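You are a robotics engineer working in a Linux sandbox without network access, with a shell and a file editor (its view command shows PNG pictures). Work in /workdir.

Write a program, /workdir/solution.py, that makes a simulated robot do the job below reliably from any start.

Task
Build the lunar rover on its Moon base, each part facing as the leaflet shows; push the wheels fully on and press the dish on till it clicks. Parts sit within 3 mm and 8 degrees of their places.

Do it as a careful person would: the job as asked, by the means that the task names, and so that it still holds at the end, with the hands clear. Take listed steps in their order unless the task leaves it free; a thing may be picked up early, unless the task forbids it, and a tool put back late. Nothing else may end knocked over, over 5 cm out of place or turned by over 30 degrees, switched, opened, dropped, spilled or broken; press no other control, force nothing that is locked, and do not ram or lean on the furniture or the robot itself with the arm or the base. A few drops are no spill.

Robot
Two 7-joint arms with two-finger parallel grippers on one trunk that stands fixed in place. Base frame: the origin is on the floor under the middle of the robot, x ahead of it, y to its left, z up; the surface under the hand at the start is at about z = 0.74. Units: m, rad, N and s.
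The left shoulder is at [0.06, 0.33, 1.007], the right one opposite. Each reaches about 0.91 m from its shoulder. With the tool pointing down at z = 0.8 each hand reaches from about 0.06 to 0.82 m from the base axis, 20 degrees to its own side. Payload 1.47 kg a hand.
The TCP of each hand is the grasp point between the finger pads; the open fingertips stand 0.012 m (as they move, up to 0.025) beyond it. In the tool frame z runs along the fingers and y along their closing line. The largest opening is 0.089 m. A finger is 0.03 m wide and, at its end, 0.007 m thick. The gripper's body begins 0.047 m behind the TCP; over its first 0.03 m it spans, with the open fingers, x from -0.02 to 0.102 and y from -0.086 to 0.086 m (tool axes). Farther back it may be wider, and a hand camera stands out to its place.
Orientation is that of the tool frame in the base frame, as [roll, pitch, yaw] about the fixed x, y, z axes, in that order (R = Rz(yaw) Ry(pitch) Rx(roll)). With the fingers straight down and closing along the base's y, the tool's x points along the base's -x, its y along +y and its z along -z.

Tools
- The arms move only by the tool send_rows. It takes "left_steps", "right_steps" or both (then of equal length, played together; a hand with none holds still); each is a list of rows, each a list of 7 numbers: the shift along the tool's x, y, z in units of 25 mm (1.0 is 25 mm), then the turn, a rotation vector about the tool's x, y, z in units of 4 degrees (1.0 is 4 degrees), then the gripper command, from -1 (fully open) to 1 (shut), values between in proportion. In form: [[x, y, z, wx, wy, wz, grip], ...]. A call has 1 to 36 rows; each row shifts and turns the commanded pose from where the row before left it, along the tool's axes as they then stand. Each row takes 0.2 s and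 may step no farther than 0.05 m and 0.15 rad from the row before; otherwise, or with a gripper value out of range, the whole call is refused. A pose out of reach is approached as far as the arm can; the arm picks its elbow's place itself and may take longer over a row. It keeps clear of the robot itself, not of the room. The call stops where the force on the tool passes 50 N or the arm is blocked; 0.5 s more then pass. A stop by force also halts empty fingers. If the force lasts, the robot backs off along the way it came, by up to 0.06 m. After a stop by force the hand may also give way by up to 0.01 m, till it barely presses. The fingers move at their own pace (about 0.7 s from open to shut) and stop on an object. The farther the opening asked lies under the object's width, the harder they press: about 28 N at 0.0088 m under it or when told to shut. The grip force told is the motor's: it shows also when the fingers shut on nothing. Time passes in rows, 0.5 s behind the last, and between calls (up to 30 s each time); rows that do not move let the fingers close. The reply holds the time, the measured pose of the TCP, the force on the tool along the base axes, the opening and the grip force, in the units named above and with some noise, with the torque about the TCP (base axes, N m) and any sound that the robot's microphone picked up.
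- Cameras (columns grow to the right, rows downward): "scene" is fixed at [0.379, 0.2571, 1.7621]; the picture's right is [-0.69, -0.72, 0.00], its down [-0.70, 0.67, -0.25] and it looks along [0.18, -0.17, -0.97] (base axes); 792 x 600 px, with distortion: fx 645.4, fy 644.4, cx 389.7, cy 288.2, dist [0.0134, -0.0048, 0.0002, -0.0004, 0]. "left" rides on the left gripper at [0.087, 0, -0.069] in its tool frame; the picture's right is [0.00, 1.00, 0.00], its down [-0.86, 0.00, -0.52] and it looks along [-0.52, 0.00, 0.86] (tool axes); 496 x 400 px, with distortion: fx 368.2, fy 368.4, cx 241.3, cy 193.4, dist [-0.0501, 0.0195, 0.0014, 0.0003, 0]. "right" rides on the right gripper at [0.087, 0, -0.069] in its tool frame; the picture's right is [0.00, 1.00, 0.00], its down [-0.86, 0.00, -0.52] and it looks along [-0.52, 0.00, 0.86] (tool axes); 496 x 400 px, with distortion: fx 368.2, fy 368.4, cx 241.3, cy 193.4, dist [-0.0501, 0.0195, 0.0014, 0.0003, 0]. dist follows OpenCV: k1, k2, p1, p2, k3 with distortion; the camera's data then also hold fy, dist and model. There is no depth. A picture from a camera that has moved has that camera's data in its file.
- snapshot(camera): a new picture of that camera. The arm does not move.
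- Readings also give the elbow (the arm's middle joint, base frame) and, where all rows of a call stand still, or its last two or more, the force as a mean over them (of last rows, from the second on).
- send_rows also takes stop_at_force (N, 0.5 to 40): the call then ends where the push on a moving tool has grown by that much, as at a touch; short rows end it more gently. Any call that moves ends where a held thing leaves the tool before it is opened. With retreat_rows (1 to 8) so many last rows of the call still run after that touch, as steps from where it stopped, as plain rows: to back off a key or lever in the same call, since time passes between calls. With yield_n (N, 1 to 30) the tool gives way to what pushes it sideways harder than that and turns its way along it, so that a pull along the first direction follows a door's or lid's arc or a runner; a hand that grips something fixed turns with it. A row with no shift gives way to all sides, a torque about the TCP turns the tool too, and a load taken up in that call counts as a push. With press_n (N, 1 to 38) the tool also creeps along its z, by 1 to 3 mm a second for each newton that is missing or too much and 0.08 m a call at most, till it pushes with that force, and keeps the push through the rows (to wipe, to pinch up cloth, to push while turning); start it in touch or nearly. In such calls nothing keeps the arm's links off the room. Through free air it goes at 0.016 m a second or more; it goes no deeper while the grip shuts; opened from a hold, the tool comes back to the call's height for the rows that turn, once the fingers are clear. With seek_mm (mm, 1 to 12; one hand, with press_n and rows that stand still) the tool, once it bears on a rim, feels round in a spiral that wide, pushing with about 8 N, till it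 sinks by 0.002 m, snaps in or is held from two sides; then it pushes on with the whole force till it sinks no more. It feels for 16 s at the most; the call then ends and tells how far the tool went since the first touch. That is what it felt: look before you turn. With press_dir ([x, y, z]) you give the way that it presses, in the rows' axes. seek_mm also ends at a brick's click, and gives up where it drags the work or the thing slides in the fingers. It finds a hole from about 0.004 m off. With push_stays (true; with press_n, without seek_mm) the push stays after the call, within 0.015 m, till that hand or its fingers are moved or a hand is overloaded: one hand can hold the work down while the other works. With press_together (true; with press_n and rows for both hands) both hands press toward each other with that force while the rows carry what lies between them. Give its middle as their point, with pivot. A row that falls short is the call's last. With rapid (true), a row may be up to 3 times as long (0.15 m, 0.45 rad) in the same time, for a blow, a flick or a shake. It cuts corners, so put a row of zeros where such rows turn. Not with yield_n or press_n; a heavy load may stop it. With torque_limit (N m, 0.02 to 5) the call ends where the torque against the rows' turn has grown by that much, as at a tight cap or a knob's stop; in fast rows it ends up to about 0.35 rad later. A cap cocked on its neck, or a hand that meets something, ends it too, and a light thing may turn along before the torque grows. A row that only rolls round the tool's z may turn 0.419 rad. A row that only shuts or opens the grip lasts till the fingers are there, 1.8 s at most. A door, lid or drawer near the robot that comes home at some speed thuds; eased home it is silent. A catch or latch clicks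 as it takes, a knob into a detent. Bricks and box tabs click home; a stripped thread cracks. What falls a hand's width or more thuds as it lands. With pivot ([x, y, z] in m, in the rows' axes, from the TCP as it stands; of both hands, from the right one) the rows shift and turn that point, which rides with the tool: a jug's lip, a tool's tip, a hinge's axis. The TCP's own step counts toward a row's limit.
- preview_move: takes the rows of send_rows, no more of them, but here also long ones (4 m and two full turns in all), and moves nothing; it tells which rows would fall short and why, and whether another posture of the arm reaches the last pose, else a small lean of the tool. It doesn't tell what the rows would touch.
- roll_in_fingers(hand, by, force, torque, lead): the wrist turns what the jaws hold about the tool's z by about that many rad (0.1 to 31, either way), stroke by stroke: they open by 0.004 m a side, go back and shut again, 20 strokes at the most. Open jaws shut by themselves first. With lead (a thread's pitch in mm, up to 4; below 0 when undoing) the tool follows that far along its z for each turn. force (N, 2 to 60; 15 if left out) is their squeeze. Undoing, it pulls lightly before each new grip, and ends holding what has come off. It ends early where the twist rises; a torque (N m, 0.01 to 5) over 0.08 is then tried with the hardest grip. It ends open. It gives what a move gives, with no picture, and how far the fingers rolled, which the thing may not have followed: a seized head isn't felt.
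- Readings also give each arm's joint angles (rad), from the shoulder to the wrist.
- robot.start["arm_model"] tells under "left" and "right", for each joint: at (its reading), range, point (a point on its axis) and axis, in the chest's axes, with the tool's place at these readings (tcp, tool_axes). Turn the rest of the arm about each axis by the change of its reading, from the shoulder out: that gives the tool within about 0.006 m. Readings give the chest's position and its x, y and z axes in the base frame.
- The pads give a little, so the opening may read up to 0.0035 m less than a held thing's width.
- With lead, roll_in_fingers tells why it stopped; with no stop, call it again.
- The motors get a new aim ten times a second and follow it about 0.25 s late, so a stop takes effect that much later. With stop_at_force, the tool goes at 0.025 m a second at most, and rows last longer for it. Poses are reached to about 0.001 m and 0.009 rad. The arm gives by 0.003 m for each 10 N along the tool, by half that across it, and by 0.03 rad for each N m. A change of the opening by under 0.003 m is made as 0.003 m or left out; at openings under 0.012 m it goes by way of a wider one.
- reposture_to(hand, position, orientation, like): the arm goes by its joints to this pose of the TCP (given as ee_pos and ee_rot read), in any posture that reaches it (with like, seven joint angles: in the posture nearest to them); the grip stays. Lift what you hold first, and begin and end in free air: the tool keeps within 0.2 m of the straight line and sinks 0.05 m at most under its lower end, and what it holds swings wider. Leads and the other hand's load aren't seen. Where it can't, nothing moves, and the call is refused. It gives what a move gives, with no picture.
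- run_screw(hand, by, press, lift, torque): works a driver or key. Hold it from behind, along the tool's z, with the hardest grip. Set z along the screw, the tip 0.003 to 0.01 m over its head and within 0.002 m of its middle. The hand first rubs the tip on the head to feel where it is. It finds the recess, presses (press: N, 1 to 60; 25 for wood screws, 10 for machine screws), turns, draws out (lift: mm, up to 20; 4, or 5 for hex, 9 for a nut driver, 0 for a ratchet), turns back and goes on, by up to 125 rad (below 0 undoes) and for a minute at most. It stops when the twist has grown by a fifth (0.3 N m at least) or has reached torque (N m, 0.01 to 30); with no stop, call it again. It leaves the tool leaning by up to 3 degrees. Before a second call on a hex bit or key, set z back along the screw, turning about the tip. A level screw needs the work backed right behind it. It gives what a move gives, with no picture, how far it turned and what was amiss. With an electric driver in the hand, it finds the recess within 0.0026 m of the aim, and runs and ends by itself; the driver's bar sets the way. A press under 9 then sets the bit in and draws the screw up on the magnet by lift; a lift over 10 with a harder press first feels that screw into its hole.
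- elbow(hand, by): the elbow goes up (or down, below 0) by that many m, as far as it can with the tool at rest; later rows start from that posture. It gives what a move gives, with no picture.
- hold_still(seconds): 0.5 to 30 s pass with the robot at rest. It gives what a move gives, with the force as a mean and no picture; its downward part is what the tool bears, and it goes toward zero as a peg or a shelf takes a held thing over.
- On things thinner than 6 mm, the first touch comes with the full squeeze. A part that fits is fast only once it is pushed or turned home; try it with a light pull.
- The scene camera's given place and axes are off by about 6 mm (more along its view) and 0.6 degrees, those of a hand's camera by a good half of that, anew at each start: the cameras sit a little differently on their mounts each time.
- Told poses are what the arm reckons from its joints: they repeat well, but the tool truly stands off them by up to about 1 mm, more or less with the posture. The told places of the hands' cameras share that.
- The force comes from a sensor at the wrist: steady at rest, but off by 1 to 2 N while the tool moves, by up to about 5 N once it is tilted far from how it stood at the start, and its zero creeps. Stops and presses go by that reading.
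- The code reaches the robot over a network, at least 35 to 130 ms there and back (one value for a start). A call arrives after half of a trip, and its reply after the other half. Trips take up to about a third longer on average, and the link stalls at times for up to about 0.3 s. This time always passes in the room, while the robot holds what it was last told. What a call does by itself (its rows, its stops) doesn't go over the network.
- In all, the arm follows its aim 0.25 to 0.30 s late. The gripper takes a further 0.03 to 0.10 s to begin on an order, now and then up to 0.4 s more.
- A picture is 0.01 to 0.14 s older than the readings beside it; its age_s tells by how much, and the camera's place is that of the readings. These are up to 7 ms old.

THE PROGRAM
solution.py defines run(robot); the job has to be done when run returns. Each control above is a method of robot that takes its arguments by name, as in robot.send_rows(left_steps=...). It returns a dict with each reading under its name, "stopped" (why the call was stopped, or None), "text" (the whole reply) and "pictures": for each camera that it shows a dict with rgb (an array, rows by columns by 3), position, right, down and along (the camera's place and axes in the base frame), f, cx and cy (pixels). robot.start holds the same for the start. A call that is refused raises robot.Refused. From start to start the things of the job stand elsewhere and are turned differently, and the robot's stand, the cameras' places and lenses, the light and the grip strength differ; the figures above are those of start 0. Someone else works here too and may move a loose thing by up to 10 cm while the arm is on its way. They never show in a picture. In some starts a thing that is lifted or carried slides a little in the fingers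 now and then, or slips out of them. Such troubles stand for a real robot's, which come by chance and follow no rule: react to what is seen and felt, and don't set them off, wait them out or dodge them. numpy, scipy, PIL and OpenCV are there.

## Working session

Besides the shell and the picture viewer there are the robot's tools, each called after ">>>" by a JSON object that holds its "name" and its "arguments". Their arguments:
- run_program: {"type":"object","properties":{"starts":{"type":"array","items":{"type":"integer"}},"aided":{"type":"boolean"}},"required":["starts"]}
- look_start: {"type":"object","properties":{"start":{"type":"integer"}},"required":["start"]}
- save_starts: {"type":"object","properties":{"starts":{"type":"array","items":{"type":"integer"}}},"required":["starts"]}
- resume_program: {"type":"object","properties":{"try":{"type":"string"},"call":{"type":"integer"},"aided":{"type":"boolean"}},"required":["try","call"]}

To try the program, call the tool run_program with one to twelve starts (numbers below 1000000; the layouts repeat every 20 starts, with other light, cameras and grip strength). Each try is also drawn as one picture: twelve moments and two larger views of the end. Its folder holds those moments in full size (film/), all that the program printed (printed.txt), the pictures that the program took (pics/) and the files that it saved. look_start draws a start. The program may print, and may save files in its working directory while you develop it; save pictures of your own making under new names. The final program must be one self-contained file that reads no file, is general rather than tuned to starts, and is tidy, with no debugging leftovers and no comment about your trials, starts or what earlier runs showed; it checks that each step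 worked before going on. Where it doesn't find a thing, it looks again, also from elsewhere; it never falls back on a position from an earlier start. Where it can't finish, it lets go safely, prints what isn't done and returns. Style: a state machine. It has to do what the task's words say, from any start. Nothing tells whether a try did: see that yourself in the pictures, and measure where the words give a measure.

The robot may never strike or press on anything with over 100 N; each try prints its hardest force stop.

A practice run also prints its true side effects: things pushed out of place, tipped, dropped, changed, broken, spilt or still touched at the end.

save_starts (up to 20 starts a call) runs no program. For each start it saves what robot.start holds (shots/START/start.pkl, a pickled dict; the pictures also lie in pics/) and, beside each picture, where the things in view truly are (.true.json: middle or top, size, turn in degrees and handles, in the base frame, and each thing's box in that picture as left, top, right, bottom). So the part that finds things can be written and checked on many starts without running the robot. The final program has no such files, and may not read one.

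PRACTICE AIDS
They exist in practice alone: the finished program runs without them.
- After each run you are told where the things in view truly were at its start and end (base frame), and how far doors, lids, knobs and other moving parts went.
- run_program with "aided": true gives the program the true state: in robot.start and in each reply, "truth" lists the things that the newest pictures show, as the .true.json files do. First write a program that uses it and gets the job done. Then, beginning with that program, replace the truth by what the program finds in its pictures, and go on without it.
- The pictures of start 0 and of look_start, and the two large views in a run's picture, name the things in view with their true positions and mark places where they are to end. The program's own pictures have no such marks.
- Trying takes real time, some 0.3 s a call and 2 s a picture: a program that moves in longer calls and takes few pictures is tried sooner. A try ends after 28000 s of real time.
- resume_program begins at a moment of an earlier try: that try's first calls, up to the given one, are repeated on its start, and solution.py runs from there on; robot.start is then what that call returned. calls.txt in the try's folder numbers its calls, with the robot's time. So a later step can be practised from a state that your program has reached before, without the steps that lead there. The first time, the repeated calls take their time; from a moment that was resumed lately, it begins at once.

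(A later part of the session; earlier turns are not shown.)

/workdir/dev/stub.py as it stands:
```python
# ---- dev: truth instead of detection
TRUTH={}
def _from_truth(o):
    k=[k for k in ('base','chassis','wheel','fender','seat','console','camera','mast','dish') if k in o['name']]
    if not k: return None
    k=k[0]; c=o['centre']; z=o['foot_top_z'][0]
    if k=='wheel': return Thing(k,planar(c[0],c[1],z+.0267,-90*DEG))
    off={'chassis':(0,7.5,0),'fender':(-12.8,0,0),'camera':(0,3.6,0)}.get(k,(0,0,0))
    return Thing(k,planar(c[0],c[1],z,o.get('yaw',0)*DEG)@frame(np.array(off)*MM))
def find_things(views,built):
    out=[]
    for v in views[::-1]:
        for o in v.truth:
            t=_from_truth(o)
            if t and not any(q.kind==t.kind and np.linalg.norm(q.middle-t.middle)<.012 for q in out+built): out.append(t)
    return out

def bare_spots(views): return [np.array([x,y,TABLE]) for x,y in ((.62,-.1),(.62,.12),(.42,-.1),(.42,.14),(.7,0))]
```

```bash
cd /workdir; ls dev; wc -l dev/p*.py; cat dev/build.sh
```

```text
ba.py
build.sh
c12.pkl
e1.py
e2.py
e3.py
e4.py
e5.py
ed.py
fit12.pkl
fit12.py
fit5.py
fitall.pkl
fitall.py
fitfing.py
lib.py
mont.py
offfit.py
ortho.py
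p1_geom.py
p2_models.py
p3_view.py
p4_fit.py
p5_find.py
p6_arm.py
p7_plan.py
p8_build.py
pmodels.py
show.py
show12.py
stats.py
stub.py
t_c.py
t_cal.py
t_cover.py
t_find.py
t_fing.py
t_i.py
t_j.py
t_plan.py
t_plan2.py
t_press.py
t_seed.py
t_w.py
tail.py
x1.py
x2.py
x3.py
x4.py
x5.py
x6.py
xhead.py
xlib.py
   208 dev/p1_geom.py
   218 dev/p2_models.py
   167 dev/p3_view.py
   118 dev/p4_fit.py
   233 dev/p5_find.py
   215 dev/p6_arm.py
   236 dev/p7_plan.py
   544 dev/p8_build.py
   103 dev/pmodels.py
  2042 total
#!/bin/bash
# build.sh            -> final solution.py ; build.sh tail.py stub.py x.py -> dev build
cd /workdir/dev
python3 - "$@" <<'P'
import glob,sys
parts=sorted(glob.glob('p[0-9]_*.py'))+sys.argv[1:]
open('../solution.py','w').write('\n\n\n'.join(open(p).read().strip('\n') for p in parts)+'\n')
P
python3 -m py_compile ../solution.py && wc -l ../solution.py
```

```bash
cd /workdir/dev; cat p8_build.py
```

```text
# ---------------------------------------------------------------- the job

SURVEY = {"left": ((0.44, 0.12, 5), (0.66, 0.14, 24), (0.66, 0.40, 22), (0.44, 0.42, 5)),  # x, y and slant
          "right": ((0.44, -0.05, 5), (0.66, -0.06, 24), (0.66, -0.29, 22), (0.44, -0.31, 5))}
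IN_HAND = (3, 0.3, 3, 0.7, 5, 0.7)  # slack of a part between the fingers, in the tool's axes
SEEN = 0.3  # the least support of something that is there
GATE = 2.5 * MM  # how far before its stud, axle or socket a part is lined up
REAR_BOX, DISH_KNOB = np.array([7, 78, 51.6]) * MM, np.array([0, 0, 32.6]) * MM
MAX_SETBACKS, MAX_MOVES = 10, 50


class Builder:
    """The state machine: each state is a method that gives the next one."""

    def __init__(self, robot):
        self.robot = robot
        self.arms = [Arm(robot, name) for name in ("left", "right")]
        self.places = leaflet()
        self.base = Thing("base", frame(EZ * TABLE))
        self.loose, self.doubts, self.spots, self.extent = [], [], [], None
        self.place = self.places[0]  # the leaflet's step in hand
        self.move = self.target = None  # the move in hand, and where it goes: that step's place or a bare spot
        self.held = None  # the pose of the held part in the tool's axes
        self.calibrated = set()
        self.surveys = self.moves = self.setbacks = self.misses = 0
        self.clicked = self.inspected = False

    def run(self):
        state = self.survey
        while state:
            try:
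                state = state()
            except self.robot.Refused as refusal:
                again = self.survey if self.held is None else self.put_aside
                state = None if state == self.finish else self.setback(f"refused: {refusal}", again)

    def setback(self, reason, state):
        print(f"{self.place.kind}: {reason}")
        self.setbacks += 1
        if self.setbacks <= MAX_SETBACKS:
            return state
        return self.put_aside if self.held is not None and self.setbacks <= MAX_SETBACKS + 2 else self.finish

    def give_up(self, thing, reason):
        """A part wasn't as thought: it is looked for anew, and the rover checked if it lay by that."""
        self.doubts.append(thing)
        if thing in self.loose:
            self.loose.remove(thing)
        return self.setback(reason, self.inspect if self.by_rover(thing) else self.survey)

    # ------------------------------------------------------------ what is known

    @property
    def built(self):
        return [place.part for place in self.places if place.part]

    def things(self, but=None):
        return [thing for thing in [self.base] + self.built + self.loose if thing is not but]

    def room(self, but=None):
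        return Room(self.things(but), self.extent)

    def by_rover(self, thing):
        return self.places[0].done and gap_between(thing.pose, self.base.pose)[0] < 0.16

    def host(self, place):
        """The pose of what a place is on."""
        return next((thing.pose for thing in [self.base] + self.built if thing.kind == place.host), np.eye(4))

    def goal(self, place):
        return self.host(place) @ place.pose

    def seat(self, place):
        """The pose in which a part comes to rest in its place."""
        return self.goal(place) @ SAG.get(place.kind, np.eye(4))

    def way(self, place):
        return self.host(place)[:3, :3] @ place.way

    def error(self, place, pose):
        """How far a part at this pose is short of its place, off to the side of it, and turned from it."""
        middle, goal, way = SHAPES[place.kind].middle, self.goal(place), self.way(place)
        shift = apply(self.seat(place), middle) - apply(pose, middle)
        turn = rotvec(inverse(goal) @ pose @ min(symmetries(place.kind), key=lambda s: gap_between(goal, pose @ s)[1]))
        if len(symmetries(place.kind)) > 1:
            turn = np.cross(turn, place.way)
        return shift @ way, np.linalg.norm(np.cross(shift, way)), np.linalg.norm(turn)

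    def rover(self, kinds):
        """The parts of these kinds that are in their places, as one shape in the base's axes; and the others."""
        parts = [place.part for place in self.places if place.done] + [self.base]
        parts, shape = [part for part in parts if part.kind in kinds], Shape()
        for part in parts:
            shape.add(part.shape, inverse(self.base.pose) @ part.pose)
        return shape, [thing for thing in self.things() if thing not in parts]

    def move_rover(self, pose):
        change = planar(*pose[:2, 3], TABLE, yaw_of(pose)) @ inverse(self.base.pose)
        for thing in [self.base] + self.built:
            thing.pose = change @ thing.pose

    def forget(self, place):
        """A part isn't in its place, and so neither is what was on it."""
        place.part, place.done = None, False
        self.clicked &= place.kind != "dish"
        for other in self.places:
            if other.host == place.kind:
                self.forget(other)

    def other(self, arm):
        return next(item for item in self.arms if item is not arm)

    # ------------------------------------------------------------ getting about

    def load(self, arm):
        return self.move.thing if self.held is not None and arm is self.move.arm else None

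    def headroom(self, arm, pose, top):
        """How far a tool pose must rise for the hand and its load to pass over that height."""
        points = apply(pose, hand_corners(arm.opening, arm.opening))
        if self.load(arm):
            points = np.r_[points, apply(pose @ self.held, self.move.thing.shape.cloud)]
        return max(0.0, top + 0.02 - points[:, 2].min())

    def travel(self, arm, goal, back=EZ):
        """Rises, and goes across to a pose that lies back from the goal just enough to clear all things."""
        if self.extent is None:
            return arm.swing(goal)
        room, start = self.room(self.load(arm)), arm.aim
        top = room.top_along(start[:3, 3], goal[:3, 3], 0.13)
        start = shifted(start, EZ * self.headroom(arm, start, top))
        end = shifted(goal, back / back[2] * self.headroom(arm, goal, top))
        overhangs = [room.overhang(pose) for pose in arm.path(arm.aim, [start, end])]
        lift = EZ * min(2 * (max(overhangs) - max(overhangs[0], overhangs[-1])), 0.06)
        arm.glide(shifted(start, lift))
        return not arm.reply["stopped"] and arm.swing(shifted(end, lift)) and (not lift.any() or arm.glide(end))

    def make_way(self, arm):
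        """Parks the other arm; tells whether it is out of the way."""
        other = self.other(arm)
        return gap_between(other.aim, other.parking)[0] < 0.02 or self.travel(other, other.parking)

    def look_from(self, arm, tool):
        self.make_way(arm)
        arm.set_grip(OPEN)
        self.travel(arm, tool)
        return arm.look()

    def tool_for(self, back):
        """The tool's pose for the held part to stand that far short of where it goes."""
        goal = shifted(self.goal(self.target), -self.way(self.target) * back)
        planned = self.move.end @ self.move.grip.pose
        return min(goal @ symmetries(self.target.kind) @ inverse(self.held),
                   key=lambda tool: gap_between(tool, planned)[1])

    def let_go(self):
        """Opens a little, backs off, opens wide and looks."""
        arm, thing = self.move.arm, self.move.thing
        thing.pose, self.held = arm.tool @ self.held, None
        arm.spread(min(arm.opening + 2 * RELEASE + MM, OPEN))
        top = Room(self.things() + [thing], self.extent).top_along(arm.aim[:3, 3], arm.aim[:3, 3], 0.07)
        back = max(0.05, (self.headroom(arm, arm.aim, top) - 0.015) / -arm.aim[2, 2])
        arm.glide(arm.aim @ frame(-EZ * back), pace=0.01)
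        arm.spread(OPEN)
        return arm.look()

    # ------------------------------------------------------------ measuring

    def find_rover(self, view, slack, others=()):
        """The base's pose by the chassis and the parts on its studs; None if they don't show there."""
        body, rest = self.rover(("chassis", "fender", "seat", "console", "camera"))
        rest = [thing for thing in rest if thing in self.built] + list(others)
        pose, support = locate(body, self.base.pose, view, slack, rest, reach=36, turns=(-3, -1.5, 0, 1.5, 3), tries=2)
        plausible = gap_between(pose, self.base.pose)[0] < 3 * MM or painted(body, pose, view, rest)[0] > 0.7
        return pose if support > SEEN and plausible else None

    def measure_rover(self, view, others=()):
        pose = self.find_rover(view, STANDING, others)
        if pose is not None:
            self.move_rover(pose)
        return pose is not None

    def measure_held(self, view):
        """Follows the held part if it has slid; tells whether it is seen between the fingers."""
        thing, pads = self.move.thing, view.tool @ frame(EZ * (finger_reach(view.opening) - 8 * MM))
        thing.pose = view.tool @ self.held
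        if view.opening < EMPTY:
            return False
        pose, support = locate_in(pads, thing, view, IN_HAND, reach=45, turns=range(-36, 37, 4), axis=pads[:3, 1],
                                  depths=range(-12, 13, 4), tries=3)
        pose = nearest_like(thing.kind, pose, thing.pose)
        moved = np.linalg.norm(view.project(apply(pose, thing.shape.cloud)) - view.project(thing.cloud), axis=1)
        if support > SEEN and moved.mean() > 2:
            thing.pose, self.held = pose, inverse(view.tool) @ pose
        return support > SEEN

    def measure_host(self, view):
        """Finds what the held part goes on, in the same picture as the part."""
        thing = self.move.thing
        if self.target.host == "base":
            view = self.other(self.move.arm).look()
            seen, support = locate(thing.shape, thing.pose, view, (4, 4, 0.1, 0.1, 0.1, 1), reach=8)
            pose, backing = locate(self.base.shape, self.base.pose, view, STANDING, [Thing(thing.kind, seen)])
            if min(support, backing) > SEEN:
                self.move_rover(thing.pose @ inverse(seen) @ pose)
            return min(support, backing) > SEEN
        if self.target.host and not self.measure_rover(view, [thing]):
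            return False
        if self.target.host == "mast":
            mast = self.built[-1]
            mast.pose = locate(mast.shape, mast.pose, view, (0.4, 0.4, 0.3, 1.5, 1.5, 1), [thing], reach=6)[0]
        return True

    def judge(self, place, pose, support):
        """Takes note of how a part was seen to sit in its place."""
        short, aside, turn = self.error(place, pose)
        place.done = support > SEEN and np.hypot(short, aside) < 2.5 * MM and turn < 7.5 * DEG
        place.part.pose = pose if support > SEEN and not place.done else self.seat(place)

    # ------------------------------------------------------------ planning

    def site(self, arm, place, options, but):
        watch = self.base.middle if place.host else None
        return Site(arm, place.kind, self.goal(place), self.room(but), RELEASE, options, watch)

    def sources(self, things):
        return [(arm, thing, Site(arm, thing.kind, thing.pose, self.room(thing), SPREAD, grips(thing.kind)))
                for arm in self.arms for thing in things]

    def targets(self, place):
        return {arm: self.site(arm, place, grips(place.kind), place.part) for arm in self.arms}

    def blocker(self, place):
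        """The nearest of the later steps, if no hand can get at this place any more; else None."""
        later = [other for other in self.places[self.places.index(place):] if other.done and other.kind != place.kind]
        if later and not any(site.usable() for site in self.targets(place).values()):
            return min(later, key=lambda other: np.linalg.norm(other.part.middle - self.goal(place)[:3, 3]))
        return None

    def asides(self, kind, rest):
        """Places on the bare table where a part could lie that way."""
        reach = np.linalg.norm(apply(rest, SHAPES[kind].cloud)[:, :2], axis=1).max()
        things = self.things(self.move.thing if self.held is not None else None)
        room, spots = Room(things + [doubt for doubt in self.doubts if doubt.kind == "spot"], self.extent), []
        for spot in self.spots:
            if (len(spots) < 6 and all(np.linalg.norm(spot - other) > 0.08 for other in spots)
                    and np.linalg.norm(room.cloud[:, :2] - spot[:2], axis=1).min() > reach + 0.01):
                spots.append(spot)
        yaws = (0, 90) if kind == "wheel" else range(0, 360, 90)
        return [Place(kind, None, planar(*spot, yaw * DEG) @ rest, -EZ, 0.015) for spot in spots for yaw in yaws]

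    def plan_relay(self, place, sources):
        """A move to a bare spot from where a part can go on to its place, or else to lie there more upright."""
        best, limit, targets = (None, None), np.inf, self.targets(place)
        for rest in rests(place.kind):
            for aside in self.asides(place.kind, rest):
                move = best_move(sources, self.targets(aside), limit)
                if move:
                    onward = best_move(self.sources([Thing(place.kind, aside.pose)]), targets)
                    cost = move.cost + (onward.cost if onward else 200 - 100 * rest[2, 2])
                    if cost < limit:
                        best, limit = (move, aside), cost
            if limit < 2 * MAX_COST:
                break
        return best

    def replan(self, targets):
        """Picks the place that the part goes to most easily as it is now held; tells whether there is any."""
        grip, limit = Grip(inverse(self.held), self.move.grip.width, 0), MAX_COST
        for target in targets:
            cost, end = self.site(self.move.arm, target, [grip], self.move.thing).best(0)
            if cost < limit:
                limit, self.target, self.move.grip, self.move.end = cost, target, grip, end
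        return limit < MAX_COST

    # ------------------------------------------------------------ states

    def survey(self):
        """Looks over the whole table, from other places each time, and lists what lies there."""
        views, shift = [], self.surveys % 3
        self.surveys += 1
        for arm in self.arms:
            own = [self.look_from(arm, arm.viewpoint((x, y + 0.05 * shift * arm.side, TABLE), 0.42, 25 * DEG,
                                                     (slant + 4 * shift) * DEG)) for x, y, slant in SURVEY[arm.name]]
            eye = None if arm.name in self.calibrated else calibrate(own)
            if eye is not None:
                arm.eye = eye
                self.calibrated.add(arm.name)
            for view in own:
                view.eye = arm.eye
            views += own
        overview = Overview(views)
        model = Thing("base", np.eye(4), self.rover(SHAPES)[0])
        found = overview.search([model], [(TABLE, np.ones_like(overview.table))], 1, [], [])
        if not found:
            return self.setback("the base isn't found", self.survey)
        self.move_rover(found[0].pose)
        wanted = Counter(place.kind for place in self.places if not place.part)
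        self.loose = overview.loose_parts(wanted, [self.base] + self.built, self.doubts)
        self.spots = overview.spots()
        if self.extent is None:
            self.extent = np.concatenate([thing.cloud for thing in self.things()])
        return self.choose

    def choose(self):
        """Takes the leaflet's next step and plans which arm brings which part."""
        self.place = next((place for place in self.places if not place.done), self.places[-1])
        self.moves += 1
        if self.moves > MAX_MOVES or self.setbacks > MAX_SETBACKS:
            return self.finish
        if self.place.done:
            return self.press if not self.clicked else self.finish if self.inspected else self.inspect
        alike = [place for place in self.places if place.kind == self.place.kind and not place.done]
        things = [thing for thing in self.loose if thing.kind == self.place.kind]
        askew = [place for place in alike if place.part]
        if askew:
            alike, things = askew[:1], [askew[0].part]
        if not things:
            return self.setback("not found", self.survey)
        sources = self.sources(things)
        plans = [(best_move(sources, self.targets(place)), place) for place in alike]
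        self.move, self.place = max(plans, key=lambda plan: plan[0].cost if plan[0] else -1)
        self.target, self.misses, self.inspected = self.place, 0, False
        if not self.move:
            blocker = self.blocker(self.place)
            if blocker:
                self.place, sources = blocker, self.sources([blocker.part])
            self.move, self.target = self.plan_relay(self.place, sources)
        if not self.move:
            self.doubts += things
            return self.setback("no way to bring it", self.inspect if askew else self.survey)
        return self.approach

    def approach(self):
        """Goes over the part and looks whether it lies as thought."""
        arm, thing = self.move.arm, self.move.thing
        tool = self.move.start @ self.move.grip.pose
        arm.set_grip(OPEN)
        if not (self.make_way(arm) and self.travel(arm, tool, -tool[:3, 2])):
            return self.setback("the hand didn't get there", self.survey)
        view, grip = arm.look(), self.move.grip
        if self.by_rover(thing):
            self.measure_rover(view, [thing])
        pose, score = closer_look(thing, view, self.things(thing))
        if score < SURE[thing.kind] * credit(thing, self.doubts):
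            return self.give_up(thing, "not where it was")
        shift, turn = gap_between(thing.pose, pose)
        self.move.start, thing.pose = pose @ inverse(thing.pose) @ self.move.start, pose
        room = self.room(thing).around(thing.cloud)
        clear = room.clearance(self.move.start @ grip.pose, grip.width, grip.opening(SPREAD))
        return self.grasp if shift < 0.008 and turn < 10 * DEG and clear > MM / 2 else self.choose

    def grasp(self):
        """Comes down round the part, grips it, and sees how it sits in the fingers."""
        arm, thing, grip = self.move.arm, self.move.thing, self.move.grip
        tool = self.move.start @ grip.pose
        above = shifted(tool, -tool[:3, 2] * (arm.aim[2, 3] - tool[2, 3]) / -tool[2, 2])
        arm.set_grip(grip.opening(SPREAD))
        arm.glide(above, above, above)
        if not arm.glide(tool, pace=0.005, stop_at_force=4):
            arm.glide(above)
            return self.give_up(thing, "the fingers met something")
        arm.settle(tool)
        arm.spread(0)
        view = arm.look()
        thing.pose = shifted(self.move.start, view.tool[:3, 1] * (view.tool[:3, 1] @ (view.tool - tool)[:3, 3]))
        pose, support = locate_in(frame(thing.middle), thing, view, (3, 3, 0.1, 0.1, 0.1, 3), reach=8)
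        if support < SEEN or not -3.5 * MM < view.opening - grip.width < 2 * MM:
            arm.spread(grip.opening(SPREAD))
            arm.glide(above)
            return self.give_up(thing, "the grip failed")
        thing.pose, self.held = pose, inverse(view.tool) @ pose
        if thing in self.loose:
            self.loose.remove(thing)
            return self.carry
        self.forget(self.place)
        short, aside, turn = self.error(self.place, pose)
        on_its_way = self.target is self.place and short < self.place.depth and aside < 3 * MM and turn < 20 * DEG
        return self.insert if on_its_way else self.carry

    def carry(self):
        """Takes the part to above where it goes; for the chassis, which hides its socket, the other hand watches."""
        arm, watcher = self.move.arm, self.other(self.move.arm)
        self.make_way(arm)
        if not self.travel(arm, self.tool_for(self.target.depth + GATE)):
            return self.setback("the way was cut short", self.put_aside)
        if self.target.host == "base":
            tool = lookout(watcher, self.base.middle, 0.40, 45, self.room(), arm.balls(arm.aim))
            if tool is None or not self.travel(watcher, tool):
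                return self.setback("the other hand can't watch", self.put_aside)
        return self.align

    def align(self):
        """Looks and corrects until the part stands right before where it goes."""
        arm = self.move.arm
        for _ in range(5):
            view = arm.look()
            if not self.measure_held(view):
                return self.setback("not seen in the fingers", self.put_aside)
            if not self.measure_host(view):
                return self.setback("its place isn't where it was", self.put_aside)
            shift, turn = gap_between(inverse(self.held), self.move.grip.pose)
            if shift > 5 * MM or turn > 5 * DEG:
                return self.setback("slid in the fingers", self.carry if self.replan([self.target]) else self.put_aside)
            gate = self.tool_for(self.target.depth + GATE)
            near = gap_between(gate, arm.tool)[0] < 2 * MM
            if not near:
                arm.glide(shifted(gate, EZ * max(0.0, arm.aim[2, 3] - gate[2, 3])))
            if not arm.glide(gate, pace=0.004, stop_at_force=3):
                return self.setback("met something on the way down", self.carry)
            if near or not self.target.host:
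                break
        arm.settle(gate)
        return self.insert if self.target.host else self.set_down

    def insert(self):
        """Slides the part home, giving way to the side where it catches; a wheel is pushed up to its collar."""
        arm, way, depth, zero = self.move.arm, self.way(self.target), self.target.depth, self.move.arm.force
        seated, beyond = (2.5, 3.5 * MM) if self.target.kind == "wheel" else (1.2, -0.6 * MM)
        sight = (arm.aim @ MOUNT)[:3, 2]
        dither = unit(sight - sight @ way * way) * (0, 1.5, -1.5)[self.misses % 3] * MM
        home = shifted(self.tool_for(0), dither)
        arm.glide(shifted(arm.aim, dither), shifted(home, -way * 0.5 * MM), pace=0.001, stop_at_force=2.5)
        nearest, stalls = np.inf, 0
        while stalls < 7 and arm.opening > EMPTY:
            short, force = way @ (home - arm.tool)[:3, 3], arm.force - zero
            resistance = -way @ force
            if short < -beyond or (short < min(0.3 * depth, 2.5 * MM + stalls * MM) and resistance > seated):
                return self.release
            nearest, stalls = (short, 0) if short < nearest - 0.7 * MM else (nearest, stalls + 1)
            ahead = 0 if resistance > 3.5 else 2 if resistance < 1 and 4 * MM < short < depth - 4 * MM else 0.8
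            aside = force + resistance * way
            arm.send([shifted(arm.aim, (way * ahead + aside * 0.5 / max(1.0, np.linalg.norm(aside))) * MM)])
        arm.glide(shifted(arm.aim, -way * (depth + GATE - way @ (home - arm.tool)[:3, 3])), pace=0.003)
        self.misses += 1
        return self.setback("didn't go on", self.align if self.misses < 4 else self.put_aside)

    def release(self):
        """Lets go, backs off and looks whether the part sits in its place."""
        thing, place = self.move.thing, self.place
        view = self.let_go()
        if place.host != "base":
            self.measure_rover(view, [thing])
        fit = locate(thing.shape, self.seat(place), view, (2, 2, 2, 3, 3, 3), self.things(), reach=20)
        place.part = thing
        self.judge(place, *fit)
        if not place.done:
            return self.setback("doesn't seem to sit right", self.inspect)
        self.setbacks = 0
        return self.choose

    def put_aside(self):
        """Takes a part that can't go on as it is held back to where it lay, or to a bare spot."""
        arm, kind = self.move.arm, self.move.thing.kind
        self.misses += 1
        if arm.opening < EMPTY:
            self.held = None
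            return self.inspect if self.built else self.survey
        self.make_way(arm)
        choices = [self.asides(kind, rest) for rest in rests(kind)]
        if Thing(kind, self.move.start).cloud[:, 2].min() < FLOORS[1] + 2 * MM:
            choices.insert(0, [Place(kind, None, self.move.start, -EZ, 0.015)])
        if any(self.replan(targets) for targets in choices):
            self.travel(arm, self.tool_for(self.target.depth + GATE))
        else:
            self.travel(arm, shifted(arm.aim, (self.move.start - arm.aim @ self.held)[:3, 3]))
        return self.set_down

    def set_down(self):
        """Lowers the part until it touches, lets go and looks how it lies."""
        arm, thing = self.move.arm, self.move.thing
        drop = apply(arm.tool @ self.held, thing.shape.cloud)[:, 2].min() - TABLE
        if not arm.touch(shifted(arm.aim, -EZ * drop)) and self.setbacks <= MAX_SETBACKS:
            here = arm.tool @ self.held
            self.doubts.append(Thing("spot", here, thing.shape))
            return self.setback("no table felt under it", self.put_aside)
        view = self.let_go()
        if self.misses:
            return self.survey
        thing.pose = shifted(thing.pose, EZ * (TABLE - thing.cloud[:, 2].min()))
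        thing.pose, score = closer_look(thing, view, self.things())
        self.loose.append(thing)
        return self.choose if score > SURE[thing.kind] else self.survey

    def press(self):
        """One hand keeps the rover's rear down while the other presses the dish until it clicks."""
        chassis = self.built[0]
        points = [apply(chassis.pose, REAR_BOX), apply(self.built[-1].pose, DISH_KNOB)]
        _, tools, arms = min(((*best_pair(arms, points, self.room()), arms) for arms in (self.arms, self.arms[::-1])),
                             key=lambda option: option[0])
        if tools is None or not self.make_way(arms[0]):
            return self.setback("can't be reached with both hands", self.finish)
        ready = True
        for arm, tool in zip(arms, inverse(chassis.pose) @ tools):
            arm.set_grip(0)
            ready = (ready and self.travel(arm, chassis.pose @ tool) and self.measure_rover(arm.look())
                     and arm.touch(chassis.pose @ tool))
        self.clicked, self.inspected = ready and press_down(*arms), False
        for arm in arms[::-1]:
            self.travel(arm, arm.parking)
        return self.inspect if self.clicked else self.setback("didn't click", self.inspect if ready else self.survey)

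    def inspect(self):
        """Looks at the rover from two sides and judges every part on it afresh."""
        views = []
        for arm in self.arms:
            tool = lookout(arm, self.base.middle + EZ * 0.04, 0.3, 42, self.room(), roll=70 * DEG)
            view = self.look_from(arm, arm.home if tool is None else tool)
            if self.places[0].done:
                pose = self.find_rover(view, (4, 4, 1, 1, 1, 3))
            else:
                pose, support = locate(self.base.shape, self.base.pose, view, STANDING, self.built)
                pose = pose if support > SEEN else None
            if pose is not None:
                view.tool = self.base.pose @ inverse(pose) @ view.tool
                views.append(view)
        if not views:
            if not self.places[0].done:
                self.forget(self.places[0])
            return self.setback("the rover isn't where it was", self.survey)
        for place in self.places:
            if place.part and not (place.done and place.host == "base"):
                pose, support, shown = seen_in_place(Thing(place.kind, self.seat(place)), views, self.things(place.part))
                if shown > 0.2:
                    self.judge(place, pose, support)
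                    if support <= SEEN:
                        self.forget(place)
        self.inspected = True
        missing = Counter(place.kind for place in self.places if not place.part)
        return self.survey if missing - Counter(thing.kind for thing in self.loose) else self.choose

    def finish(self):
        """Tells what is left undone and takes the hands clear."""
        undone = [place.kind for place in self.places if not place.done] + ["the dish's click"] * (not self.clicked)
        print("Not done: " + ", ".join(undone) if undone else "The rover is built.")
        if self.held is not None:
            self.set_down()
        self.make_way(self.arms[0])
        for arm in self.arms:
            self.travel(arm, arm.home)


def run(robot):
    Builder(robot).run()
```

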